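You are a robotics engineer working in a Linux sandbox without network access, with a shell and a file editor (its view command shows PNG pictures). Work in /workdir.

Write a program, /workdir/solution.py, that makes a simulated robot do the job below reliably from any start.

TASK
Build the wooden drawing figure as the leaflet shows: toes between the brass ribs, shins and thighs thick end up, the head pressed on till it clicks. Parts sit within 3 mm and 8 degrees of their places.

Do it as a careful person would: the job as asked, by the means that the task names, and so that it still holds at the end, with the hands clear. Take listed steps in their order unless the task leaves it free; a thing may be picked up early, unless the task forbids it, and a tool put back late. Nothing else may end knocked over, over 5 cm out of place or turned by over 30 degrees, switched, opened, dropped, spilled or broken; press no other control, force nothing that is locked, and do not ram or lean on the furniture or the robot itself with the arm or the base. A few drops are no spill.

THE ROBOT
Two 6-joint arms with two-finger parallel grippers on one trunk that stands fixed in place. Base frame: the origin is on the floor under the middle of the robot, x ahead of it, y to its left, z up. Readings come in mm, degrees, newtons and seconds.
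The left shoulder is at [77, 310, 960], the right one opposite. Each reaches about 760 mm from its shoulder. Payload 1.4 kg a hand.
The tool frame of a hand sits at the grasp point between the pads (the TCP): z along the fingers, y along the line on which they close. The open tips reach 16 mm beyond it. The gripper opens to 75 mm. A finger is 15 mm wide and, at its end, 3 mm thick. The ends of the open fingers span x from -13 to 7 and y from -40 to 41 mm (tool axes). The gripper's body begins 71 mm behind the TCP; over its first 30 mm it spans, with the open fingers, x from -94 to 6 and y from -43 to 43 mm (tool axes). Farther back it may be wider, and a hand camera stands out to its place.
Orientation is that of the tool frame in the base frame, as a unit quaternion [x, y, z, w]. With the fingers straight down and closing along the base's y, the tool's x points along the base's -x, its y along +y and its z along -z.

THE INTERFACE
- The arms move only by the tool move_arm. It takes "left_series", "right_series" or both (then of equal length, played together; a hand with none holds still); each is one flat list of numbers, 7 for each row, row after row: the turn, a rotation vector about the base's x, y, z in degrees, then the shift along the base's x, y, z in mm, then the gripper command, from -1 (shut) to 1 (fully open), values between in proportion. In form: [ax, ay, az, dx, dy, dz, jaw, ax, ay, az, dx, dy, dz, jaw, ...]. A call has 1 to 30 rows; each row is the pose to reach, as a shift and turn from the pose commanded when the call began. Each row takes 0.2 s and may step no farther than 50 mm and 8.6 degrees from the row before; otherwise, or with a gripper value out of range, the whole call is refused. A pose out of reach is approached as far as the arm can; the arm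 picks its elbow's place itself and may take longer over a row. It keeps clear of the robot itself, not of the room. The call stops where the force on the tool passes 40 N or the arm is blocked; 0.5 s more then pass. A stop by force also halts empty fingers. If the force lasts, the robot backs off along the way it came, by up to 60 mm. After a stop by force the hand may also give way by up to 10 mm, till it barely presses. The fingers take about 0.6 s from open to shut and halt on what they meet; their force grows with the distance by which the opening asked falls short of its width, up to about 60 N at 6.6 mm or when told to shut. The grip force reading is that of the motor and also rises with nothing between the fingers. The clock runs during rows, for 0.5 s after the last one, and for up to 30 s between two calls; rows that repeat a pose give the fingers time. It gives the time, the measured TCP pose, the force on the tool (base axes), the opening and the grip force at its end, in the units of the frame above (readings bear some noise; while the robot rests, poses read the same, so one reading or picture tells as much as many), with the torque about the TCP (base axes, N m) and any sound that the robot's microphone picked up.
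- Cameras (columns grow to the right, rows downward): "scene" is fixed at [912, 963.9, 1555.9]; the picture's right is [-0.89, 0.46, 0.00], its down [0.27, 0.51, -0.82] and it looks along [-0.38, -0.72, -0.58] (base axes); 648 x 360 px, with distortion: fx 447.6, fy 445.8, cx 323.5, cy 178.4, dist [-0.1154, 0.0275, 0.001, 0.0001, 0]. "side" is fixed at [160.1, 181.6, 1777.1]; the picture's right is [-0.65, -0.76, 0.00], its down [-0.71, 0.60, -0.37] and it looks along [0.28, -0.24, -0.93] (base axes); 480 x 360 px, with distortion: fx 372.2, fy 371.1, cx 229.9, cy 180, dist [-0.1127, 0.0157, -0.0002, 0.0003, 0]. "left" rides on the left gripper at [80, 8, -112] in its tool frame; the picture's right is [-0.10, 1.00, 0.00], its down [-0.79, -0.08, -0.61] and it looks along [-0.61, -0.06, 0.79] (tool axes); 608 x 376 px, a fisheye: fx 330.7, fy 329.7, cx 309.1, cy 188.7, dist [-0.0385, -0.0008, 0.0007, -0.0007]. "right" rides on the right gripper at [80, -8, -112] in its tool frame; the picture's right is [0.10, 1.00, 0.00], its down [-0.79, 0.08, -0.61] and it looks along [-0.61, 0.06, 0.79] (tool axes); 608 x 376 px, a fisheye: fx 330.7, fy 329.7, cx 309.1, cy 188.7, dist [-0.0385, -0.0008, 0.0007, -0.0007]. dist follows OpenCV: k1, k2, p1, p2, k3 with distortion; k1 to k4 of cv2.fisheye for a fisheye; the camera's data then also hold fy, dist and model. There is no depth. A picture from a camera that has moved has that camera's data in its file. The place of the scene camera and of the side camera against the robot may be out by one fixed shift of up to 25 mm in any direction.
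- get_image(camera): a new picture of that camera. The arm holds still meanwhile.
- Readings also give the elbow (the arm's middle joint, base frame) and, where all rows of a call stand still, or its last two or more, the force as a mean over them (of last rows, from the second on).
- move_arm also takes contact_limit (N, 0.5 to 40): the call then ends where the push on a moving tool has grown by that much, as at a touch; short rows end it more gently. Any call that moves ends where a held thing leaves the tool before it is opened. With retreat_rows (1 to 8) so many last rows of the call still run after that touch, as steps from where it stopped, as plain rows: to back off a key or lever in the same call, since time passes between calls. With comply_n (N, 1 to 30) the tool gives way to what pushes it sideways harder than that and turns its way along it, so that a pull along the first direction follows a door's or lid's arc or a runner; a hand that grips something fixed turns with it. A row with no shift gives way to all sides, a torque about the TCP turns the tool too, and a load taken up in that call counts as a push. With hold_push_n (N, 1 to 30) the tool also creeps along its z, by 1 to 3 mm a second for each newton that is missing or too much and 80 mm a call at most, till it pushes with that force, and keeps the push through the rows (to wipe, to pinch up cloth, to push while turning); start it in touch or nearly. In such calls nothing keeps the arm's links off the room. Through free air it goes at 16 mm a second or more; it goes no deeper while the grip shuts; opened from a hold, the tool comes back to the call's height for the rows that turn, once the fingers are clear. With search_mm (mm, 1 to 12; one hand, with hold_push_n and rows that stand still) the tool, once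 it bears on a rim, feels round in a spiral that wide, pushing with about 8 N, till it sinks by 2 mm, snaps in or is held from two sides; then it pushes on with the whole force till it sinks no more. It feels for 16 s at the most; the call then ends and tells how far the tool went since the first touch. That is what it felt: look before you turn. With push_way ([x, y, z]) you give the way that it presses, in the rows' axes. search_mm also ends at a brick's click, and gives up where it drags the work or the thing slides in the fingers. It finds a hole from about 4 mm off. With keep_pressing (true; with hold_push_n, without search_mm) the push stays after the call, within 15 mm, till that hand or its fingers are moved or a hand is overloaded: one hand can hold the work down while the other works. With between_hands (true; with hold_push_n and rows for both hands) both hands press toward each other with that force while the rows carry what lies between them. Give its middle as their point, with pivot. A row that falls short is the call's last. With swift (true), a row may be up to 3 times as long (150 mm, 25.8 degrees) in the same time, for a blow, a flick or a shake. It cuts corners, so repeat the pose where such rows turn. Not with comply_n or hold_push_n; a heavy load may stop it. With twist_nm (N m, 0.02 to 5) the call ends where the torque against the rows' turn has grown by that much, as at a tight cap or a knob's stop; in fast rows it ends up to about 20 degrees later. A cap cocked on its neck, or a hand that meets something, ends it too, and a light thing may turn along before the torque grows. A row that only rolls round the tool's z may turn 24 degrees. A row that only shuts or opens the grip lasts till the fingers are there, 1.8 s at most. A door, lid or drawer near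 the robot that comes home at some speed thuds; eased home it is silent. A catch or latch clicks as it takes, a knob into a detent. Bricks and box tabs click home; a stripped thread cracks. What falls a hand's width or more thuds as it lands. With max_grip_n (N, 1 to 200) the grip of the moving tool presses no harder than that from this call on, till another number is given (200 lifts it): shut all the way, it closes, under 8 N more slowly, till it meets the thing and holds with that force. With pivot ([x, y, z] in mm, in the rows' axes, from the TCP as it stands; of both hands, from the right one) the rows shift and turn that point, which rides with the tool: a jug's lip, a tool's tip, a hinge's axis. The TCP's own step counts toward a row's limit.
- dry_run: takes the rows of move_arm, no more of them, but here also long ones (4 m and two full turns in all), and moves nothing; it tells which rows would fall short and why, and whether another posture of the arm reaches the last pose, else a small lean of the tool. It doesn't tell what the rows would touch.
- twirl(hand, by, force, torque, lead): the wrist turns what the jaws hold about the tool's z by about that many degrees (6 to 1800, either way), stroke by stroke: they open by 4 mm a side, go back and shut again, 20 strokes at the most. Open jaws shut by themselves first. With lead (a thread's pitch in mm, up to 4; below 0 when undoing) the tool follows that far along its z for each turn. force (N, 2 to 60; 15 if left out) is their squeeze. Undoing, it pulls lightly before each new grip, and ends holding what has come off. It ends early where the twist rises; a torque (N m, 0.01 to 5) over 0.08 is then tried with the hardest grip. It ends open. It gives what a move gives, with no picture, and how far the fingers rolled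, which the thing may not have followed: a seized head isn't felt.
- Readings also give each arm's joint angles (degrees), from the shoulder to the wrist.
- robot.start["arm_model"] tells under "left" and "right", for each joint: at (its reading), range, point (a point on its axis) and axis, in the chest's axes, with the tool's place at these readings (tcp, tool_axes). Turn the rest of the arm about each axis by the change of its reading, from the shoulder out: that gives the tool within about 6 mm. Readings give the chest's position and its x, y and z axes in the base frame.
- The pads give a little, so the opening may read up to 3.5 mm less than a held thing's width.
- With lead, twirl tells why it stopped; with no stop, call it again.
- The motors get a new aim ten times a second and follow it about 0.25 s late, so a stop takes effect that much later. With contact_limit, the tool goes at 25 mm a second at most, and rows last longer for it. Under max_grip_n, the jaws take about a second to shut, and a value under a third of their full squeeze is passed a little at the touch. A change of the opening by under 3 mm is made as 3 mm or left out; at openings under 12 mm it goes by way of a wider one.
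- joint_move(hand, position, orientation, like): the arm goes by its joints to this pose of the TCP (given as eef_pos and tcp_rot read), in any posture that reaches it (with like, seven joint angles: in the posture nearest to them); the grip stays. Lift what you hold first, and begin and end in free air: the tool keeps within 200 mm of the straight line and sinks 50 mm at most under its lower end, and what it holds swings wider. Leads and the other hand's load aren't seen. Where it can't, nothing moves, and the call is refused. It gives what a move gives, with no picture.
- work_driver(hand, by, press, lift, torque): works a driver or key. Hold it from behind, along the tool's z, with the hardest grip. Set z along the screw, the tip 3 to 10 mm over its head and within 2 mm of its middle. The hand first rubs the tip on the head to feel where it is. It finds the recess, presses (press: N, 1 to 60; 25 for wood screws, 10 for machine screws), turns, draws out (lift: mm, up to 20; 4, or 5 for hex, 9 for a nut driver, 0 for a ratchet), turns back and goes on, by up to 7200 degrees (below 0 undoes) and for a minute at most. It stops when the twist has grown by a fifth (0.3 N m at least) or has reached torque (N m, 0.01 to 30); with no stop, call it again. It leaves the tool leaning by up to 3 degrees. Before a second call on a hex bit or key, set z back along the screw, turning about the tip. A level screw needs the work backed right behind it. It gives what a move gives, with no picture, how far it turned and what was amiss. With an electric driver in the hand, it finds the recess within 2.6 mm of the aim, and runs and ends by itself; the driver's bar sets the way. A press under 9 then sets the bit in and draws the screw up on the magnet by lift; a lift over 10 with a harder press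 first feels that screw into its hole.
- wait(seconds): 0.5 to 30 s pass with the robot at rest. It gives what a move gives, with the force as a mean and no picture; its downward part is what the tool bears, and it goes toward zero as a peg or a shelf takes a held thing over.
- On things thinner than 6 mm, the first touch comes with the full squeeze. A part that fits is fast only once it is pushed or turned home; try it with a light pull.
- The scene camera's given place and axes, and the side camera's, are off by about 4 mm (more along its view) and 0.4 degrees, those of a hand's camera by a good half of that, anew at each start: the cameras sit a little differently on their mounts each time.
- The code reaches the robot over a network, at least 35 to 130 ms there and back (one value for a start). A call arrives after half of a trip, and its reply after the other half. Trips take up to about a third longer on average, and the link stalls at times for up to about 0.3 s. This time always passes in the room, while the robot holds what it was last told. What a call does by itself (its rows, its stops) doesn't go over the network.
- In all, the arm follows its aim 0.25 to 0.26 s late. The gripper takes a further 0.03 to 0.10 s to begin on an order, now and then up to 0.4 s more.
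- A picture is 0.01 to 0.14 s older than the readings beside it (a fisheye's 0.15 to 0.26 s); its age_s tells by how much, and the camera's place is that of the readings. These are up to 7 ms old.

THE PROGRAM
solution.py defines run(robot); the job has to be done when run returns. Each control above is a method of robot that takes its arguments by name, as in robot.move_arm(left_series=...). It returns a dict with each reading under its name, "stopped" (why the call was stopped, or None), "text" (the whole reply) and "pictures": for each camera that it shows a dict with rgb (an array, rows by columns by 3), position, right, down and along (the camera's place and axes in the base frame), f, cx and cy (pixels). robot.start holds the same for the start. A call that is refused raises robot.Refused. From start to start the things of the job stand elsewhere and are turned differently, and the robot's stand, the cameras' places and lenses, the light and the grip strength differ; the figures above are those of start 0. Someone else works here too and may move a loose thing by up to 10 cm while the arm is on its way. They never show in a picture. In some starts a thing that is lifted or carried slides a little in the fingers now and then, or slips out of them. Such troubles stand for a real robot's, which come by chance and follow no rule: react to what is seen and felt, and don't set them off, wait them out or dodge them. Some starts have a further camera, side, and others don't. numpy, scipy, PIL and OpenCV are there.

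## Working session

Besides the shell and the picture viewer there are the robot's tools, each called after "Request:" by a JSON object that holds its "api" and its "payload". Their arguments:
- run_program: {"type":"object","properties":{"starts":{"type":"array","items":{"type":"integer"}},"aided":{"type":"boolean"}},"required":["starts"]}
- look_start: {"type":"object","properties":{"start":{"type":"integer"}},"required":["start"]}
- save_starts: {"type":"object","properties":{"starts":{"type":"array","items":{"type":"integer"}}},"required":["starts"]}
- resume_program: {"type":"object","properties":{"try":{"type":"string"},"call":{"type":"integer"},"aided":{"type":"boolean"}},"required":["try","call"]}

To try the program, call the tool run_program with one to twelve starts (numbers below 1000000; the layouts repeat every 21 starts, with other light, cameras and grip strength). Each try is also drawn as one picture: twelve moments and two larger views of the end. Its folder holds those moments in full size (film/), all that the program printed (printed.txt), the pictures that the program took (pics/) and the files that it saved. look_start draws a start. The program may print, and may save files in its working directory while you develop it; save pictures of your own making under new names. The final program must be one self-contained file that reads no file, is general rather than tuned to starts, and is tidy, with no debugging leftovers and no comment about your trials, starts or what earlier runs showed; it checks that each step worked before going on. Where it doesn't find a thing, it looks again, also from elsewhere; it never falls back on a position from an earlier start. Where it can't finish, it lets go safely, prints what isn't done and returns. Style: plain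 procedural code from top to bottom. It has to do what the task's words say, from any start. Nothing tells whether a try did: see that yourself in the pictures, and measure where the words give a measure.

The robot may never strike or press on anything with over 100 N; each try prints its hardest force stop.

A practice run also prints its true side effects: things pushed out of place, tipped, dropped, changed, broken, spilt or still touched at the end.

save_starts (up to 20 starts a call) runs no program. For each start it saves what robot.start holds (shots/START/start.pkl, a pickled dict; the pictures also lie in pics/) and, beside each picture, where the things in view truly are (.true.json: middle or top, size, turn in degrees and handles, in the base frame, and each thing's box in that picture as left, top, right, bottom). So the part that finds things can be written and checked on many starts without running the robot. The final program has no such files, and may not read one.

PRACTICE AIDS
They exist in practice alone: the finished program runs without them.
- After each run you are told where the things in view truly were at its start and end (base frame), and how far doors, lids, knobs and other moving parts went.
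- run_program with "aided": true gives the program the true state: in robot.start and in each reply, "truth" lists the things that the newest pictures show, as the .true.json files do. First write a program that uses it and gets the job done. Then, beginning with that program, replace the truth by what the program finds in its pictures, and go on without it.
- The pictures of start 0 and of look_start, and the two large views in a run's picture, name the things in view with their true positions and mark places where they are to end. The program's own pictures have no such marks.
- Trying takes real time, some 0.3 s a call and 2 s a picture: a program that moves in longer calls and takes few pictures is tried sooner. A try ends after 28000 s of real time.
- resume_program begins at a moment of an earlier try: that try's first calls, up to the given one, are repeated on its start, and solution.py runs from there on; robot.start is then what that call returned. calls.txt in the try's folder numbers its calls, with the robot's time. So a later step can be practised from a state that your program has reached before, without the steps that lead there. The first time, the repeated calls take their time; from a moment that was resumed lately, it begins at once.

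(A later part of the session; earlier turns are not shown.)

```bash
cd /workdir; ls; ls src dev; wc -l src/*.py; cat dev/mk.sh; cat dev/all.sh
```

```text
__pycache__
cases
dev
pics
runs
shots
solution.py
src
start0
tab.py
tab2.py
trace.txt
dev:
acc.py
all.sh
ba.py
ba2.py
ba3.py
base.py
bench.py
c1.py
c2.py
c3.py
c4.py
cal.py
cal0.pkl
cal1.pkl
cal10.pkl
cal11.pkl
cal12.pkl
cal13.pkl
cal15.pkl
cal16.pkl
cal18.pkl
cal19.pkl
cal2.pkl
cal20.pkl
cal3.pkl
cal4.pkl
cal5.pkl
cal6.pkl
cal7.pkl
cal8.pkl
cal9.pkl
cam.py
cam2.py
det0.pkl
det1.pkl
det1.py
det10.pkl
det12.pkl
det13.pkl
det18.pkl
det19.pkl
det2.pkl
det2.py
det20.pkl
det3.pkl
det4.pkl
det5.pkl
det6.pkl
det7.pkl
det8.pkl
det9.pkl
dev
dims.py
dims2.py
dims3.py
dry.pkl
ed.py
expl.py
extract.py
fing.py
fing2.py
fing3.py
fing4.py
free0.pkl
free5.pkl
free9.pkl
g1.py
g2.py
g3.py
geo.py
geo0.pkl
geo12.pkl
geo2.py
geo2b.py
geo3.py
geo8.pkl
geob0.pkl
geob12.pkl
geob8.pkl
hold1.py
j1.py
j2.py
j3.py
j4.py
kin.py
lm0.pkl
lm13.pkl
lm5.pkl
marks0.pkl
marks1.pkl
marks10.pkl
marks12.pkl
marks13.pkl
marks18.pkl
marks19.pkl
marks2.pkl
marks20.pkl
marks3.pkl
marks4.pkl
marks5.pkl
marks6.pkl
marks7.pkl
marks8.pkl
marks9.pkl
mem.py
mk.sh
mont.py
pick_survey.py
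plan1.py
plan2.py
plan3.py
rep.py
runs
servo.py
servo2.py
t1.py
t2.py
t3.py
t4.py
t_cap.py
t_dither.py
t_servo.py
t_servo2.py
tap.py
tr.sh
tr0.pkl
tr5.pkl
tr9.pkl
vs.py
x1.py
x2.py
x3.py
y1.py
y2.py
y3.py
y4.py

src:
a_geom.py
b_arm.py
c_survey.py
d_parts.py
e_fit.py
f_find.py
g_plan.py
h_look.py
i_work.py
   251 src/a_geom.py
   163 src/b_arm.py
   168 src/c_survey.py
   118 src/d_parts.py
   152 src/e_fit.py
   195 src/f_find.py
   304 src/g_plan.py
   177 src/h_look.py
   391 src/i_work.py
  1919 total
cd /workdir; cat src/*.py dev/tap.py $1 > solution.py; python3 -m py_compile solution.py
export OMP_NUM_THREADS=1 OPENBLAS_NUM_THREADS=1
python3 $1 0 1 2 3 4 5 6 7 ${2:+11 15} > /tmp/c1.txt 2>&1 & python3 $1 8 9 10 12 13 18 19 20 ${2:+16} > /tmp/c2.txt 2>&1; wait; cat /tmp/c1.txt /tmp/c2.txt
```

```bash
cd /workdir; cat src/a_geom.py src/b_arm.py
```

```text
from contextlib import suppress
from functools import cache
from itertools import product
from types import SimpleNamespace

import cv2
import numpy as np
from scipy import ndimage, sparse
from scipy.spatial import ConvexHull
from scipy.spatial.transform import Rotation


# ---------------------------------------------------------------- poses (4 x 4, mm and degrees)

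UP = np.array([0.0, 0.0, 1.0])


def changed(record, **changes):
    return SimpleNamespace(**vars(record) | changes)


def unit(v):
    return v / (np.linalg.norm(v, axis=-1, keepdims=True) + 1e-12)


def pose(place=(0, 0, 0), turn=(0, 0, 0)):
    """A pose from a place and a rotation vector; either may be a stack."""
    place, turn = np.broadcast_arrays(np.array(place, float), np.array(turn, float))
    T = np.zeros(place.shape[:-1] + (4, 4))
    T[..., :3, :3] = Rotation.from_rotvec(turn.reshape(-1, 3), degrees=True).as_matrix().reshape(T[..., :3, :3].shape)
    T[..., :3, 3] = place
    T[..., 3, 3] = 1
    return T


def spin(axis, angle):
    return pose(turn=np.multiply.outer(np.array(angle, float), np.eye(3)["xyz".index(axis)]))


def raised(T, height):
    return pose(np.multiply.outer(np.array(height, float), UP)) @ T


def turned_about(point, turn, shift=(0, 0, 0)):
    return pose(np.add(point, shift), turn) @ pose(np.negative(point))


def turn_of(T):
    return Rotation.from_matrix(T[..., :3, :3]).as_rotvec(degrees=True)


def heading_of(T):
    return np.degrees(np.arctan2(T[..., 1, 0], T[..., 0, 0]))


def angle(a, b):
    return np.degrees(np.arccos(np.clip((unit(a) * unit(b)).sum(-1), -1, 1)))


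def inv(T):
    return np.linalg.inv(T)


def carry(T, points):
    return np.asarray(points, float) @ np.swapaxes(T[..., :3, :3], -1, -2) + (T[..., :3, 3] if np.ndim(points) == 1 else T[..., None, :3, 3])


def norm(v):
    return np.linalg.norm(v, axis=-1)


# ---------------------------------------------------------------- shapes: unions of convex pieces

def lathe(*rings, at=(0, 0, 0), sides=16):
    """Corners of a turned piece; a ring is (z, radius) or (z, radius along x, radius along y)."""
    t = np.arange(sides) * 2 * np.pi / sides
    return np.vstack([np.c_[r[1] * np.cos(t), r[-1] * np.sin(t), np.full(sides, r[0])] for r in rings]) + at


def bead(radius, height, at=(0, 0, 0)):
    return lathe(*[(z + height / 2, np.sqrt(radius ** 2 - z * z)) for z in np.linspace(-height / 2, height / 2, 7)], at=at)


def box(xs, ys, zs):
    return np.array([(x, y, z) for x in xs for y in ys for z in zs], float)


def pin(x, half, foot, top):
    return np.vstack([box((x - half, x + half), (-half, half), (foot, top - 4)), box((x - 0.8, x + 0.8), (-0.8, 0.8), [top])])


def shape(pieces, holes=(), step=2.0, crisp=True):
    """The faces' planes, and samples along the edges with the normals of their two faces. A hole is (x, z, radius);
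    crisp: whether edges show between two faces that are both in sight."""
    edges, planes, volumes = [], [], []
    for corners in pieces:
        hull = ConvexHull(corners)
        volumes.append(hull.volume)
        planes.append(hull.equations[np.unique(hull.equations.round(3) + 0.0, axis=0, return_index=True)[1]])
        for face, side in np.argwhere(hull.neighbors > np.arange(len(hull.neighbors))[:, None]):
            n1, n2 = hull.equations[[face, hull.neighbors[face, side]], :3]
            a, b = corners[np.delete(hull.simplices[face], side)]
            count = int(np.ceil(norm(b - a) / step)) if n1 @ n2 < 0.9999 else 0
            edges += [np.r_[a + (b - a) * (k + 0.5) / count, (b - a) / count, n1, n2] for k in range(count)]
    corners = np.vstack(pieces)
    middle = np.average([(piece.min(0) + piece.max(0)) / 2 for piece in pieces], 0, volumes)
    form = SimpleNamespace(planes=np.vstack(planes), first=np.cumsum([0] + [len(p) for p in planes[:-1]]), corners=corners,
                           bounds=(corners.min(0), corners.max(0)), pieces=pieces, holes=holes, middle=middle, radius=norm(corners - middle).max())
    edges = np.array(edges)
    form.cloud = edges[np.unique(np.round(edges[:, :3] / (1.3 * step)), axis=0, return_index=True)[1], :3]
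    for n1, n2 in ((slice(6, 9), slice(9, 12)), (slice(9, 12), slice(6, 9))):
        beside = edges[:, :3] + 0.1 * edges[:, n1] - 0.4 * unit(edges[:, n2] - edges[:, n1] * (edges[:, n1] * edges[:, n2]).sum(1)[:, None])
        edges = edges[distance_to(form, beside) > 0]
    sharp = list(crisp & ((edges[:, 6:9] * edges[:, 9:12]).sum(1) < 0.8))
    for x, z, radius in holes:
        ring, side = lathe((z, radius), at=(x, 0, 0), sides=12), 1 if z else -1
        edges = np.vstack([edges] + [np.r_[(a + b) / 2, b - a, side * UP, side * UP] for a, b in zip(ring, np.roll(ring, 1, 0))])
        sharp += [True] * len(ring)
    form.points, form.along, form.n1, form.n2, form.sharp = *np.split(edges, 4, axis=1), np.array(sharp)
    return form


def distance_to(form, points):
    """Signed distance of points (in the shape's frame) from the shape; a little short off its edges."""
    height = points @ form.planes[:, :3].T + form.planes[:, 3]
    return np.maximum.reduceat(height, form.first, axis=-1).min(-1)


def hidden_by(form, points, eye, margin):
    """Which points (in the shape's frame) the shape, grown by margin, hides from the eye."""
    normals, offsets = form.planes[:, :3], form.planes[:, 3] - margin
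    a = points @ normals.T + offsets
    b = eye @ normals.T + offsets - a
    t = -a / np.where(np.abs(b) < 1e-9, 1e-9, b)
    enter = np.maximum.reduceat(np.where(b < 0, t, 0), form.first, axis=1)
    leave = np.minimum.reduceat(np.where(b < 0, 1, t), form.first, axis=1)
    return (np.maximum(enter, 0) < np.minimum(leave, 1)).any(1)


# ---------------------------------------------------------------- cameras and edge fitting

def through_lens(view, points):
    x, y, z = np.moveaxis(points, -1, 0)
    r = np.sqrt(x * x + y * y) + 1e-9
    t = np.minimum(np.arctan2(r, z), 1.5)
    (k1, k2, k3, k4), (fx, fy), (cx, cy), square = list(view.dist), view.f.tolist(), view.centre.tolist(), t * t
    s = t * (1 + square * (k1 + square * (k2 + square * (k3 + square * k4)))) / r
    return np.stack([x * s * fx + cx, y * s * fy + cy], -1)


def project(view, points):
    return through_lens(view, (points - view.T[:3, 3]) @ view.T[:3, :3])


def bearings(view, pixels):
    m = (pixels - view.centre) / view.f
    r = norm(m) + 1e-9
    t, k = r, view.dist
    for _ in range(8):
        t = r / (1 + t ** 2 * (k[0] + t ** 2 * (k[1] + t ** 2 * (k[2] + t ** 2 * k[3]))))
    return np.concatenate([m * (np.sin(t) / r)[..., None], np.cos(t)[..., None]], -1)


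def sample(image, pixels):
    count = pixels.size // 2
    padded = np.zeros((count // 512 + 1, 512, 2), np.float32)
    padded.reshape(-1, 2)[:count] = pixels.reshape(-1, 2)
    values = cv2.remap(image, padded, None, cv2.INTER_LINEAR)
    return values.reshape(padded.size // 2, -1)[:count].reshape(pixels.shape[:-1] + image.shape[2:])


def tones(rgb):
    """Log brightness and two log colour ratios, so that exposure and colour cast only add a constant."""
    logs = np.log(cv2.GaussianBlur(rgb.astype(np.float32), (0, 0), 0.7) + 25)
    return cv2.transform(logs, np.array([[0.33, 0.34, 0.33], [1.3, -1.3, 0], [0.65, 0.65, -1.3]]))


def edges_seen(form, eye):
    ray = eye - form.points
    f1, f2 = (ray * form.n1).sum(1), (ray * form.n2).sum(1)
    chosen = np.flatnonzero((f1 * f2 < 0) | form.sharp & (np.minimum(f1, f2) > 0.15 * norm(eye - form.middle)))
    return chosen[~hidden_by(form, form.points[chosen], eye, -0.25)] if len(form.first) > 1 else chosen


def in_sight(points, eyes, blockers):
    """Which points are seen from their eyes. A blocker is a shape, its pose and a margin."""
    eyes, shown = np.broadcast_to(eyes, points.shape), np.ones(len(points), bool)
    middles, way = np.array([carry(T, form.middle) for form, T, _ in blockers]).reshape(-1, 1, 3), eyes - points
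    misses = norm(points + way * np.clip(((middles - points) * way).sum(-1) / (way * way).sum(1), 0, 1)[..., None] - middles)
    for (form, T, margin), miss in zip(blockers, misses):
        near = shown & (miss < form.radius + margin)
        if near.any():
            shown[near] = ~hidden_by(form, carry(inv(T), points[near]), carry(inv(T), eyes[near]), margin)
    return shown


def outline(form, T, view, blockers=()):
    """The edge samples that a view shows: points, pixels, normals in the picture and lengths in pixels."""
    chosen = edges_seen(form, carry(inv(T), view.T[:3, 3]))
    points = carry(T, form.points[chosen])
    pixels = project(view, points)
    along = project(view, points + form.along[chosen] @ T[:3, :3].T) - pixels
    shown = (norm(along) > 0.3) & (pixels > 4).all(1) & (pixels < np.array(view.tones.shape[1::-1]) - 5).all(1)
    shown[shown] = in_sight(points[shown], view.T[:3, 3], blockers)
    return points[shown], pixels[shown], unit(along[shown, ::-1] * (1, -1)), norm(along)[shown]


def edge_profiles(view, pixels, normals, reach):
    """Edge strength along each normal, at half-pixel steps."""
    steps = np.arange(-2 * reach - 1, 2 * reach + 2) / 2
    line = pixels[:, None] + steps[:, None] * normals[:, None]
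    sideways = normals[:, None, ::-1] * (1, -1)
    colours = sum(sample(view.tones, line + k * sideways) for k in (-1, 0, 1)) / 3
    return steps[1:-1], norm(colours[:, 2:] - colours[:, :-2])


def nearest_edges(view, pixels, normals, spread):
    """Offset along the normal, and weight, of the likeliest edge near each sample."""
    steps, strength = edge_profiles(view, pixels, normals, int(2 * spread + 1.5))
    before, here, after = strength[:, :-2], strength[:, 1:-1], strength[:, 2:]
    offsets = steps[1:-1] + 0.25 * np.clip((after - before) / np.maximum(2 * here - before - after, 1e-6), -1, 1)
    weights = ((here >= before) & (here > after)) * here ** 2 / (here ** 2 + 0.06 ** 2) * np.exp(-0.5 * (offsets / spread) ** 2)
    best = (np.arange(len(pixels)), weights.argmax(1))
    return offsets[best], weights[best]


def edge_field(shades):
    """Edges as complex numbers of twice their normal's angle, near 1 in size where they are clear."""
    slope = cv2.Sobel(shades, -1, 1, 0, scale=0.125) + 1j * cv2.Sobel(shades, -1, 0, 1, scale=0.125)
    power = cv2.dilate((np.abs(slope) ** 2).sum(2), np.ones((5, 5)))
    field = (slope ** 2).sum(2) / (power + 0.025 ** 2)
    return np.dstack([field.real, field.imag]).astype(np.float32)


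def edge_match(field, pixels, normals):
    nx, ny = np.moveaxis(normals, -1, 0)
    values = sample(field, pixels)
    return values[..., 0] * (nx * nx - ny * ny) + values[..., 1] * 2 * nx * ny


def pixel_rates(view, points, normals):
    """Pixels along each normal for a millimetre of shift along x, y and z."""
    return ((project(view, points + 0.01 * np.eye(3)[:, None]) - project(view, points)) * normals).sum(-1).T / 0.01


def blurred(image, sigma):
    return cv2.GaussianBlur(image, (0, 0), sigma)


def lattice(*axes):
    return np.stack(np.meshgrid(*axes, indexing="ij"), -1).reshape(-1, len(axes))


# ---------------------------------------------------------------- the arms: kinematics and servo

CHAIN = [((0, 0, 0), "z"), ((20, 0, 0), "y"), ((0, 0, 264), "y"), ((-60, 0, 245), "y"), ((0, 0, 73.9), "x"), ((0, 0, 0), "z")]
TOOL = np.array([44, 0, 166.0])
LIMITS = np.array([(-148, -45, 2, -88, -88, -118), (148, 118, 175, 88, 88, 118)])
FRICTION = np.array([0.17, 0.38, 0.58, 0.78, 0.45, 0.35])  # degrees by which a joint trails its aim
DRAG, SAG = np.array([0, 0.055, 0, 0, 0, 0]), np.array([0, -0.02, 0, 0, 0, 0])  # what each N m of load adds to that: either way, and one way
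PLAY = np.array([0.12, 0, 0, 0, 0.08, 0.04])  # degrees of backlash that the motors don't read
NEAR_ENOUGH = np.array([0.07, 0.05, 0.08, 0.1, 0.2, 0.5])  # degrees of error for which a joint isn't moved
FLEX = np.array([0, 0.04, 0.03, 0.39, 0.75, 0])  # degrees for each N m of load that the motors don't read
GIVE = np.degrees(1 / np.array([80, 80, 80, 10, 10, 10]))  # degrees for each N m by which the motors give way


def links(arm, q):
    """The frame after each joint, then the tool's."""
    frames = [arm.base]
    for k, (offset, axis) in enumerate(CHAIN):
        frames.append(frames[-1] @ pose(offset) @ spin(axis, q[..., k]))
    return frames[1:] + [frames[-1] @ pose(TOOL)]


def tool(arm, q):
    return links(arm, q)[-1]


def joints_for(arm, T):
    """Joint angles for tool poses; NaN beyond the arm's length."""
    T = inv(arm.base) @ T
    x, y, z = np.moveaxis(carry(T, -TOOL), -1, 0)
    heading = np.degrees(np.arctan2(y, x))
    R = spin("z", -heading) @ T
    pitch = np.arctan2(-R[..., 0, 2], -R[..., 2, 2]) + np.pi
    out, up = np.hypot(x, y) - CHAIN[1][0][0] - CHAIN[4][0][2] * np.sin(pitch), z - CHAIN[4][0][2] * np.cos(pitch)
    upper, fore, crank = CHAIN[2][0][2], norm(CHAIN[3][0]), np.arctan2(-CHAIN[3][0][0], CHAIN[3][0][2])
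    cosine = (out ** 2 + up ** 2 - upper ** 2 - fore ** 2) / (2 * upper * fore)
    elbow = np.arccos(np.where(np.abs(cosine) < 1, cosine, np.nan))
    shoulder = np.arctan2(out, up) - np.arctan2(fore * np.sin(elbow), upper + fore * np.cos(elbow))
    rest = [shoulder, elbow + crank, pitch - shoulder - elbow - crank, -np.arcsin(np.clip(R[..., 1, 2], -1, 1)), np.arctan2(R[..., 1, 0], R[..., 1, 1])]
    return np.stack([heading, *np.degrees(rest)], -1)


def levers(frames, point):
    """For each joint: how a degree of it moves the point (mm) and turns the tool (degrees)."""
    axes = np.stack([F[..., :3, "xyz".index(axis)] for F, (_, axis) in zip(frames, CHAIN)], -2)
    origins = np.stack([F[..., :3, 3] for F in frames[:6]], -2)
    return np.concatenate([np.cross(axes, point[..., None, :] - origins) * np.pi / 180, axes], -1)


def loads(arm, q):
    """The torque of the arm's own weight on each joint, in N m."""
    frames = links(arm, q)
    masses = [(1, (0, 0, 132), 1.2), (2, (-30, 0, 122), 1.0), (3, (0, 0, 40), 0.85), (5, (0, 0, 66), 0.9)]
    return sum(-0.562 * kg * levers(frames, carry(frames[k], at))[..., 2] * (np.arange(6) <= k) for k, at, kg in masses)


def bend(arm, q):
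    """True joint angles less those read, at the angles read."""
    return arm.offsets + arm.flex * loads(arm, q)


def as_read(arm, q):
    return q - bend(arm, q - bend(arm, q))


def joints_now(arm):
    return arm.read + bend(arm, arm.read) - PLAY * arm.way


def hand_pose(arm):
    return tool(arm, joints_now(arm))


def freedom(arm, q):
    """Degrees left to the nearest joint limit or to a nearly straight elbow; negative out of reach."""
    aim = q - arm.offsets
    room = np.minimum(aim - LIMITS[0], LIMITS[1] - aim).min(-1)
    return np.nan_to_num(np.minimum(room, (aim[..., 2] - 22) / 2), nan=-99)


def take_readings(arm, reply):
    T = pose(reply[arm.name + "_eef_pos"], Rotation.from_quat(reply[arm.name + "_tcp_rot"]).as_rotvec(degrees=True))
    arm.read, arm.width, arm.reply = joints_for(arm.nominal, T), reply[arm.name + "_width"], reply


def camera_mount(side):
    T = np.eye(4)
    T[:3, :3] = Rotation.from_matrix([[-0.0974 * side, -0.7871, -0.6091], [0.9952, -0.077 * side, -0.0596 * side], [0, -0.612, 0.7908]]).as_matrix()
    T[:3, 3] = 79.6, 7.6 * side, -112
    return T


def new_arm(robot, name):
    side = 1 if name == "left" else -1
    chest = pose(robot.start["chest position"], Rotation.from_matrix(np.transpose(robot.start["chest axes"])).as_rotvec(degrees=True))
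    arm = SimpleNamespace(robot=robot, name=name, side=side, base=chest @ pose((*robot.start["arm_model"][name]["point"][0][:2], 0)),
                          offsets=np.zeros(6), flex=FLEX, way=np.zeros(6), surplus=np.zeros(6), friction=np.array([FRICTION, FRICTION]),
                          opening=75.0, held=None, gripped=0.0, way_out=None, astray=False, mount=camera_mount(side))
    arm.nominal = SimpleNamespace(base=arm.base)
    take_readings(arm, robot.start)
    arm.aim = arm.read
    return arm


def in_steps(arm, path, pace, turn=6):
    """The joint path, divided so that no step moves the tool farther than pace or turns it by more than turn."""
    steps = [path[0]]
    for a, b in zip(path, path[1:]):
        poses = tool(arm, np.linspace(a, b, 9))
        size = np.maximum(norm(np.diff(poses[:, :3, 3], axis=0)) / pace, norm(turn_of(poses[1:] @ inv(poses[:-1]))) / turn).max()
        steps += list(np.linspace(a, b, int(8 * size) + 2)[1:])
    return np.array(steps)


def send(arm, aims, **options):
    """Plays joint aims as rows. Tells whether all were played."""
    aims = in_steps(arm.nominal, [arm.aim, *aims], 46, 8)[1:]
    for first in range(0, len(aims), 30):
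        start, poses = tool(arm.nominal, arm.aim), tool(arm.nominal, aims[first:first + 30])
        rows = np.c_[turn_of(poses @ inv(start)), poses[:, :3, 3] - start[:3, 3], np.full(len(poses), arm.opening / 37.5 - 1)]
        take_readings(arm, arm.robot.move_arm(**{arm.name + "_series": rows.ravel().tolist()}, **options))
        if arm.reply["stopped"] or "short by" in arm.reply["text"]:
            arm.aim, arm.astray = arm.read, True
            return False
        arm.aim = aims[first:first + 30][-1]
    return True


def regain_aim(arm):
    """After a stop the commanded pose is only roughly known: commands a known one, if the robot allows that here."""
    T = tool(arm.nominal, arm.read)
    with suppress(arm.robot.Refused):
        reply = arm.robot.joint_move(hand=arm.name, position=T[:3, 3].tolist(), orientation=Rotation.from_matrix(T[:3, :3]).as_quat().tolist(),
                                     like=arm.reply[arm.name + "_joint angles"])
        arm.aim, arm.astray = arm.read, False
        take_readings(arm, reply)


def trail(arm, way, load):
    return way * (np.where(way > 0, *arm.friction) + DRAG * np.abs(load)) + SAG * load


def follow(arm, path, pace=32, free=True):
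    """Moves through true joint angles, leading each joint by its friction; slow moves in free air learn what that is. Tells whether the arm got there."""
    path, aims, before = in_steps(arm, [joints_now(arm), *path], pace), [], arm.read
    resting = np.ptp(path, axis=0) < NEAR_ENOUGH
    for change, wanted, load in zip(np.diff(path, axis=0) * ~resting, as_read(arm, path[1:]), loads(arm, path[1:])):
        way = np.where(np.abs(change) > 0.015, np.sign(change), arm.way)
        arm.way, arm.surplus = way, arm.surplus * (way == arm.way) * np.exp(-np.abs(change) / 6)
        lead = trail(arm, way, load) + arm.surplus
        aims += [wanted + PLAY * way + lead] if aims else [before + 0.7 * lead, wanted + PLAY * way + lead]
    done = send(arm, np.where(resting, arm.aim, aims + aims[-1:] * 2))
    surplus = np.clip(arm.aim - arm.read - trail(arm, way, load), -0.5, 0.5) * (done and free and pace <= 10)
    lesson = 0.15 * surplus * (way * (arm.read - before) > 0.15)
    arm.friction, arm.surplus = arm.friction + way * lesson * [way > 0, way < 0], surplus - lesson
    return done


def bear_down(arm, rest, point, forces):
    """Pushes straight down at a point with these forces in turn, from the joint aims with which the hand rests there."""
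    torques = -np.outer(forces, np.degrees(levers(links(arm, joints_now(arm)), point)[:, 2]) / 1000)
    return send(arm, rest + torques * (GIVE + FLEX))
```

```bash
cd /workdir; cat src/c_survey.py src/d_parts.py
```

```text
# ---------------------------------------------------------------- the hand's shape, pictures and self-calibration

def finger(side):
    stations = [box(xs, (0, side * thick), [z]) for z, xs, thick in [(16, (-4.5, 6), 2.3), (0, (-18, 6.3), 5.3), (-25, (-37, 6), 13), (-60, (-89, 8.5), 26)]]
    return shape([np.vstack(stations[:3]), np.vstack(stations[2:])], step=3, crisp=False)


FINGERS = {side: finger(side) for side in (-1, 1)}
PALM = shape([box((-100, 9), (-48, 48), (-90, -58)), lathe((-190, 32), (-90, 32), at=(-44, 0, 0), sides=8)], step=6)
CAMERA = shape([box((-12, 12), (-12, 12), (-23, 1)), np.vstack([box((-6, 6), [0], (-18, -4)), box((-14, 14), [70], (36, 50))])], step=5)  # in its own frame
FINGER_RIM = np.array([(-34.9, 0, -28.7), (-22.7, 0, -8.7), (-11.4, 0, 7.3), (-3.7, 0, 14.8), (4.7, 0.3, 16),
                       (5.7, 2.6, 17), (5.7, 5.3, 3.3), (5.7, 7.2, -8.7), (5.7, 13.5, -24.7)])


def hand_solids(T, opening):
    across = np.multiply.outer(opening, (0, 0.5, 0))
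    return [(FINGERS[side], T @ pose(side * across)) for side in (-1, 1)] + [(PALM, T @ pose(0 * across))]


def photograph(arm):
    take_readings(arm, arm.robot.wait(seconds=0.5))
    picture = arm.robot.get_image(camera=arm.name)["pictures"][arm.name]
    T = tool(arm.nominal, arm.read)
    T[:3, :3] = Rotation.from_matrix(np.transpose([picture[k] for k in ("right", "down", "along")])).as_matrix() @ camera_mount(arm.side)[:3, :3].T
    shades = tones(picture["rgb"])
    view = SimpleNamespace(arm=arm, read=joints_for(arm.nominal, T), slack=-PLAY * arm.way, width=arm.width, rgb=picture["rgb"], tones=shades, edges=edge_field(shades),
                           fields={}, known=[], other_hand=[], f=np.array([picture["f"], picture["fy"]]), centre=np.array([picture["cx"], picture["cy"]]), dist=picture["dist"])
    place_view(view)
    view.free = open_pixels(view)
    return view


def place_view(view, jitter=0):
    view.joints = view.read + bend(view.arm, view.read) + view.slack + jitter
    view.hand = tool(view.arm, view.joints)
    view.T = view.hand @ view.arm.mount


def open_pixels(view):
    """The mask of the pixels that the camera's own hand leaves free."""
    height, width = view.rgb.shape[:2]
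    pixels = np.stack(np.meshgrid(np.arange(1.5, width, 4), np.arange(1.5, height, 4)), -1)
    far = carry(view.arm.mount, 400 * bearings(view, pixels).reshape(-1, 3))
    hidden = (norm(pixels - view.centre) > 325).ravel()
    for form, T in hand_solids(np.eye(4), view.width):
        hidden |= hidden_by(form, carry(inv(T), far), carry(inv(T), view.arm.mount[:3, 3]), 3)
    return cv2.resize(np.uint8(~hidden).reshape(pixels.shape[:2]), (width, height), interpolation=cv2.INTER_NEAREST)


def find_mount(arm, views):
    """Shifts the camera on the hand till the fingers' outline lies where its pictures show it."""
    lens = SimpleNamespace(T=arm.mount, f=views[0].f, centre=views[0].centre, dist=views[0].dist)
    rim = np.vstack([np.linspace(a, b, 7)[1:-1] for a, b in zip(FINGER_RIM, FINGER_RIM[1:])]) + (0, views[0].width / 2, 0)
    rim, along = [np.vstack([v, v * (1, -1, 1)]) for v in (rim, np.repeat(unit(np.diff(FINGER_RIM, axis=0)), 5, 0))]
    normals = unit((project(lens, rim + along) - project(lens, rim))[:, ::-1] * (1, -1))
    shifts = lattice(*[np.arange(-12, 12.1, 0.75)] * 3)
    field = blurred(np.mean([view.edges for view in views], 0), 1.5)
    shift = shifts[np.argmax([edge_match(field, project(lens, rim + some), normals).sum(1) for some in np.split(shifts[:, None], 33)])]
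    for spread in (2, 1.5, 1, 1):
        offsets, weights = np.median([nearest_edges(view, project(lens, rim + shift), normals, spread) for view in views], 0)
        rates = pixel_rates(lens, rim + shift, normals)
        shift = shift + np.linalg.solve(rates.T * weights @ rates, rates.T * weights @ offsets)
    arm.mount = pose(-shift) @ arm.mount


def matches(a, b):
    likeness = a.marks @ b.marks.T
    i, j = np.arange(len(likeness)), likeness.argmax(1)
    second, best = np.sqrt(2.00001 - 2 * np.partition(likeness, -2, axis=1)[:, -2:]).T
    across = unit(np.cross(b.T[:3, 3] - a.T[:3, 3], a.rays @ a.T[:3, :3].T))
    good = (likeness.argmax(0)[j] == i) & (best < 0.8 * second) & (np.abs((across * (b.rays[j] @ b.T[:3, :3].T)).sum(1)) < 0.2)
    i, j = i[good], j[good]
    agreed = cv2.findEssentialMat(a.rays[i, :2] / a.rays[i, 2:], b.rays[j, :2] / b.rays[j, 2:], np.eye(3), cv2.RANSAC, 0.99, 0.004)[1] if len(i) > 15 else None
    return np.c_[i, j][agreed.ravel() > 0] if agreed is not None and agreed.sum() >= 15 else np.zeros((0, 2), int)


def landmarks(views):
    """Features seen in three views or more. For each sighting: the view, the landmark and the ray."""
    for view in views:
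        spots, marks = cv2.SIFT_create(contrastThreshold=0.015).detectAndCompute(cv2.cvtColor(view.rgb, cv2.COLOR_RGB2GRAY), view.free)
        view.marks, view.rays = np.sqrt(marks / marks.sum(1, keepdims=True)), bearings(view, np.array([spot.pt for spot in spots]) - 0.25)
    first = np.cumsum([0] + [len(view.rays) for view in views])
    pairs = np.vstack([matches(a, b) + first[[m, n]] for m, a in enumerate(views) for n, b in enumerate(views[:m]) if a.T[:3, 2] @ b.T[:3, 2] > 0.5])
    track = sparse.csgraph.connected_components(sparse.coo_matrix((np.ones(len(pairs)), pairs.T), shape=(first[-1],) * 2), directed=False)[1]
    seen_in = np.repeat(np.arange(len(views)), np.diff(first))
    count = np.bincount(track)
    good = ((count >= 3) & (count == np.bincount(np.unique(np.c_[track, seen_in], axis=0)[:, 0])))[track]
    return seen_in[good], np.unique(track[good], return_inverse=True)[1], np.vstack([view.rays for view in views])[good]


def blocks(values, columns):
    return sparse.bsr_matrix((values, columns, np.arange(len(values) + 1))).tocsr()


def summed(values, groups):
    total = np.zeros((groups.max() + 1,) + values.shape[1:])
    np.add.at(total, groups, values)
    return total


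def calibrate(arms, views):
    """Bundle adjustment of the joints' offsets and flex, the cameras' aim and the shoulders' places. Gives the error left, in pixels."""
    for arm in arms:
        find_mount(arm, [view for view in views if view.arm is arm])
    for view in views:
        view.free = open_pixels(view)
    seen_in, mark, rays = landmarks(views)
    fixings = [(arm.base, arm.mount) for arm in arms]
    spread = np.r_[np.tile(np.r_[1, 1, 3, 3, 3, 3, 0.3 * FLEX + 1e-4, 0.25, 0.25, 0.25, 8, 8, 8], 2), np.full(6 * len(views), 0.05)]
    x, places = np.zeros(len(spread)), None
    for turn in range(20):
        for arm, (base, mount), own in zip(arms, fixings, x[:36].reshape(2, 18)):
            arm.offsets, arm.flex, arm.mount, arm.base = own[:6], FLEX + own[6:12], pose(turn=own[12:15]) @ mount, pose(own[15:]) @ base
        rates = np.zeros((len(views), 6, len(x)))
        for k, view in enumerate(views):
            place_view(view, x[36 + 6 * k:42 + 6 * k])
            twists, axes = levers(links(view.arm, view.joints), view.T[:3, 3]), view.hand[:3, :3].T
            swings = np.c_[np.cross(axes, view.T[:3, 3] - view.hand[:3, 3]) * np.pi / 180, axes]
            own = 18 * (view.arm is arms[1])
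            rates[k, :, own:own + 18] = np.vstack([twists, twists * loads(view.arm, view.read)[:, None], swings, np.eye(3, 6)]).T
            rates[k, :, 36 + 6 * k:42 + 6 * k] = twists.T
        rates = rates.reshape(-1, len(x))
        cameras = np.array([view.T for view in views])[seen_in]
        eyes, seen = cameras[:, :3, 3], (cameras[:, :3, :3] @ rays[..., None])[..., 0]
        if places is None:
            across = 1.0001 * np.eye(3) - seen[:, :, None] * seen[:, None]
            places = np.linalg.solve(summed(across, mark), summed(across @ (eyes + 1000 * seen)[..., None], mark))[..., 0]
        way, far = unit(places[mark] - eyes), norm(places[mark] - eyes)
        errors = norm(way - seen) * views[0].f[0]
        weights = 800 / np.hypot(1, errors / max(0.7, 25 * 0.65 ** turn))
        by_place = (np.eye(3) - way[:, :, None] * way[:, None]) * (weights / far)[:, None, None]
        by_camera = np.concatenate([-by_place, np.cross(np.eye(3), seen[:, None]) * np.radians(weights)[:, None, None]], 2)
        A, B, misfit = blocks(by_place, mark), blocks(by_camera, seen_in), ((way - seen) * weights[:, None]).ravel()
        slack = blocks(np.linalg.inv(summed(by_place @ by_place + np.eye(3) * 10 / far[:, None, None] ** 2, mark)), np.arange(len(places)))
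        B.resize(A.shape[0], len(rates))
        shared = B.T @ A @ slack
        normal = rates.T @ (B.T @ B - shared @ (A.T @ B)).toarray() @ rates + np.diag(spread ** -2)
        change = -np.linalg.solve(normal, rates.T @ (B.T @ misfit - shared @ (A.T @ misfit)) + x / spread ** 2)
        x = x + change
        places = places - (slack @ (A.T @ (misfit + B @ (rates @ change)))).reshape(-1, 3)
    return np.median(errors)


HOME = np.array([50, 0, 100, 70, 0, 0.0])
SURVEY = np.array([(34, 6, 104, 54, 34, 61), (-5, 9, 98, 52, 13, 12), (-21, 13, 101, 37, 42, 52), (-33, 9, 109, 14, 8, 9),
                   (-32, -34, 130, 63, -2, -23), (-26, -16, 121, 64, 1, -24), (-25, 11, 102, 66, -24, 101), (-35, 44, 40, 74, 11, 49),
                   (-24, 48, 37, 79, -1, 7), (-17, 43, 39, 82, 10, 50), (19, 44, 40, 83, -2, 66), (26, 36, 53, 76, 6, 101),
                   (63, 9, 97, 79, 34, 83), (60, 8, 96, 78, 16, 62)])


def for_side(arm, q):
    """A posture of the left arm, mirrored for the right one."""
    return q * np.array([arm.side, 1, 1, 1, arm.side, arm.side])


def survey(arms):
    """Pictures of the whole table from well above it, with both hands."""
    views = []
    for arm in arms:
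        follow(arm, [for_side(arm, HOME)])
    for arm in arms:
        for q in SURVEY:
            follow(arm, [for_side(arm, q)])
            views.append(photograph(arm))
        follow(arm, [for_side(arm, HOME)])
    return views


# ---------------------------------------------------------------- the kit's shapes; origins at the bottom of the bore, z along it

def bores(*heights, radius=2.8, xs=(0,)):
    return [(x, z, radius) for z in heights for x in xs]


def limb(*rings):
    """A round piece whose rings (z, x of the middle, radii) need not share an axis."""
    return np.vstack([lathe((z, *radii), at=(x, 0, 0), sides=12) for z, x, *radii in rings])


FORMS = {
    "foot": shape([lathe((0, 9), (11.8, 8.5), (15.5, 7.1)),
                   np.vstack([box((-8, 8), [-4], (0, 12.8)), box((-8.8, 8.8), [-27], (0, 8.8)), box((-4.9, 4.9), [-36.3], (0, 5.3))])], bores(0, 15.5)),
    "shin": shape([lathe((0, 5.8), (15, 7.5), (30.6, 8.7), (41, 8.0))], bores(0, 41)),
    "ball": shape([bead(9, 12.8)], bores(0, 12.8), step=1.5),
    "thigh": shape([lathe((0, 7.8), (20, 11.1), (39, 13.2), (54, 11.7))], bores(0, 54)),
    "pelvis": shape([lathe((0, 28.5, 13), (6.7, 31.3, 14.8), (17.7, 29.2, 13.2), (27.6, 21.3, 9.1), sides=24), pin(0, 2.4, 27, 102)], bores(0, xs=(-18, 18))),
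    "waist": shape([bead(13, 16)], bores(0, 16, radius=3.8)),
    "chest": shape([lathe((0, 17.2, 10.6), (16.8, 25.8, 14.8), (29, 28, 16.2), (40.7, 26.8, 15.4), (48.2, 15.3, 8.6), sides=24), lathe((48, 6.1), (58, 6.1)),
                    box((-45.2, 45.2), (-6.4, 6.4), (25.1, 29.7)), pin(-41, 2.4, 29, 46.8), pin(41, 2.4, 29, 46.8)], bores(0, 58, radius=3.6)),
    "arm": shape([bead(10.8, 14.7), limb((10.5, 14.8, 4.9), (4.6, 14.9, 8.4), (-8.5, 17.6, 8.1), (-45, 25.2, 5.8)), bead(6, 10, at=(25.4, 0, -55)),
                  limb((-54, 25.4, 5.5), (-60, 25.5, 6.6), (-82.3, 26.5, 3.8)), limb((-82, 26.5, 3), (-95, 26.6, 3.2, 7), (-103, 26.3, 1.2, 3.1))], bores(14.7, radius=3.6)),
    "head": shape([lathe((0, 7.2), (5, 10.4), (12, 12.5), (20, 13.4), (27, 12.2), (32, 10.2), (36, 4))], bores(0, radius=3.8)),
    "stand": shape([lathe((0, 64.8), (14.7, 64.8), (17.5, 62.3), sides=48)] + [lathe((17, 1.6), (172, 1.6), (175, 0.4), at=(x, 0, 0), sides=6) for x in (-18, 18)]
                   + [box((x - 1, x + 1), (-29, -16), (17, 20)) for x in (-28.8, -6.6, 6.6, 28.8)], step=3),
    "holder": shape([box((-7.7, 7.7), (-7.7, 7.7), (0, 109)), box((-24, 24), (-7.2, 7.2), (108.4, 117))], step=3),
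    "mat": shape([box((-125, 125), (-110, 110), (0, 9))], step=6),
    "leaflet": shape([box((-92, 92), (-210, 210), (0, 3)), np.vstack([box((-92, -89), (-210, 210), [0]), box((47, 50), (-210, 210), [262])])]
                     + [np.vstack([box((-89, 81), (y - 1.5, y + 1.5), [2]), box([14], (y - 1.5, y + 1.5), [197])]) for y in (-125, 125)], step=8),
}
HANG = spin("y", 4)  # how an arm leans on a pin
ON_RACK = [spin("z", yaw) @ pose((20, 0, 117)) @ HANG for yaw in (0, 180)]
RACKS = ("holder", "half rack", "rack")  # with no, one and two arms on it
FORMS |= {RACKS[n]: shape(FORMS["holder"].pieces + [carry(T, piece) for T in ON_RACK[:n] for piece in FORMS["arm"].pieces], step=3) for n in (1, 2)}
FORMS["ribs"] = shape(FORMS["stand"].pieces[3:])
ROUND = ("shin", "ball", "thigh", "waist", "head")
UPRIGHT, OVER = (0, 0, 0), (180, 0, 0)
RESTS = {"foot": [UPRIGHT, (0, 90, 0), (0, -90, 0), (30, 0, 0), (-30, 0, 0)], "shin": [UPRIGHT, (86, 0, 0), OVER], "ball": [UPRIGHT, (90, 0, 0)],
         "thigh": [UPRIGHT, (83, 0, 0), OVER], "pelvis": [UPRIGHT, (97, 0, 0)], "waist": [UPRIGHT, (45, 0, 0), (90, 0, 0)], "chest": [UPRIGHT, (88, 0, 0)],
         "arm": [(90, 0, 0), (-90, 0, 0)], "head": [UPRIGHT, (86, 0, 0)], **{kind: [UPRIGHT] for kind in RACKS}}


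def seats(kind, base, height, top, *places):
    """A step of the leaflet: the part, what it goes on, its poses there, and how far the rod or pin stands above them."""
    return [SimpleNamespace(kind=kind, base=base, T=raised(T, height), lift=top - height) for T in places or [np.eye(4)]]


RODS, SHOULDERS = pose([(-18, 0, 0), (18, 0, 0)]), spin("z", [0, 180]) @ pose((41, 0, 0))
STEPS = [seats("foot", "stand", 17.5, 175, *RODS), seats("shin", "stand", 33, 175, *RODS), seats("ball", "stand", 74, 175, *RODS),
         seats("thigh", "stand", 86.8, 175, *RODS), seats("ball", "stand", 140.8, 175, *RODS), seats("pelvis", "stand", 153.6, 175),
         seats("waist", "pelvis", 27.6, 102), seats("chest", "pelvis", 43.6, 102), seats("arm", "chest", 29.7, 46.8, *SHOULDERS),
         seats("head", "chest", 58, 58)]
HOVER, RISE, SLACK = 14, 40, 12  # mm: above a rod's tip, above a hold, and between the open fingers and a part
KIT = [seat.kind for step in STEPS for seat in step]
BASES = ("pelvis", "chest")


def thing(kind, T):
    return SimpleNamespace(kind=kind, form=FORMS[kind], T=T, margin=0.3, views=None, seat=None, lay=None, rise=RISE, moves=0, checked=False, nudges=0, askew=False)


def middle(item):
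    return carry(item.T, item.form.middle)


def on_pin(item):
    return item.seat is not None or item.kind == "arm" and item.T[2, 2] > 0.9


def levelled(T, point):
    """The pose, turned about a point till its z is up."""
    return turned_about(point, unit(np.cross(T[:3, 2], UP)) * angle(T[:3, 2], UP)) @ T


def straightened(item, hand):
    """The hand's pose once the part in it stands straight on its pin."""
    return levelled(item.T, carry(item.T, 7 * UP)) @ inv(item.T) @ hand


def base_of(world, seat):
    return next(item for item in [world.stand] + world.built if item.kind == seat.base)


def facing(world):
    return heading_of(np.mean(world.stand_seen, 0))


def twist(world, item):
    """By how many degrees a part is turned against the stand; half turns don't count."""
    return (heading_of(item.T) - facing(world) + 90) % 180 - 90


def seat_pose(world, seat, squared=False):
    """The pose of a part in its seat: facing as the stand does, straight below the tip of what it goes on. squared: once that faces so, too."""
    base = base_of(world, seat)
    tip = carry(base.T @ spin("z", -twist(world, base) * squared) @ seat.T, seat.lift * UP)
    return pose(tip - seat.lift * UP, (facing(world) + heading_of(seat.T)) * UP)


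def settled(world, seat, squared=False):
    return seat_pose(world, seat, squared) @ (HANG if seat.kind == "arm" else np.eye(4))


def open_seats(world):
    """The empty seats of the first step that isn't done."""
    empty = [[seat for seat in step if all(item.seat is not seat for item in world.built)] for step in STEPS]
    return next(filter(None, empty), [])


def in_hands(world):
    return [arm.held for arm in world.arms if arm.held]


def without_item(items, item):
    return [other for other in items if other is not item]
```

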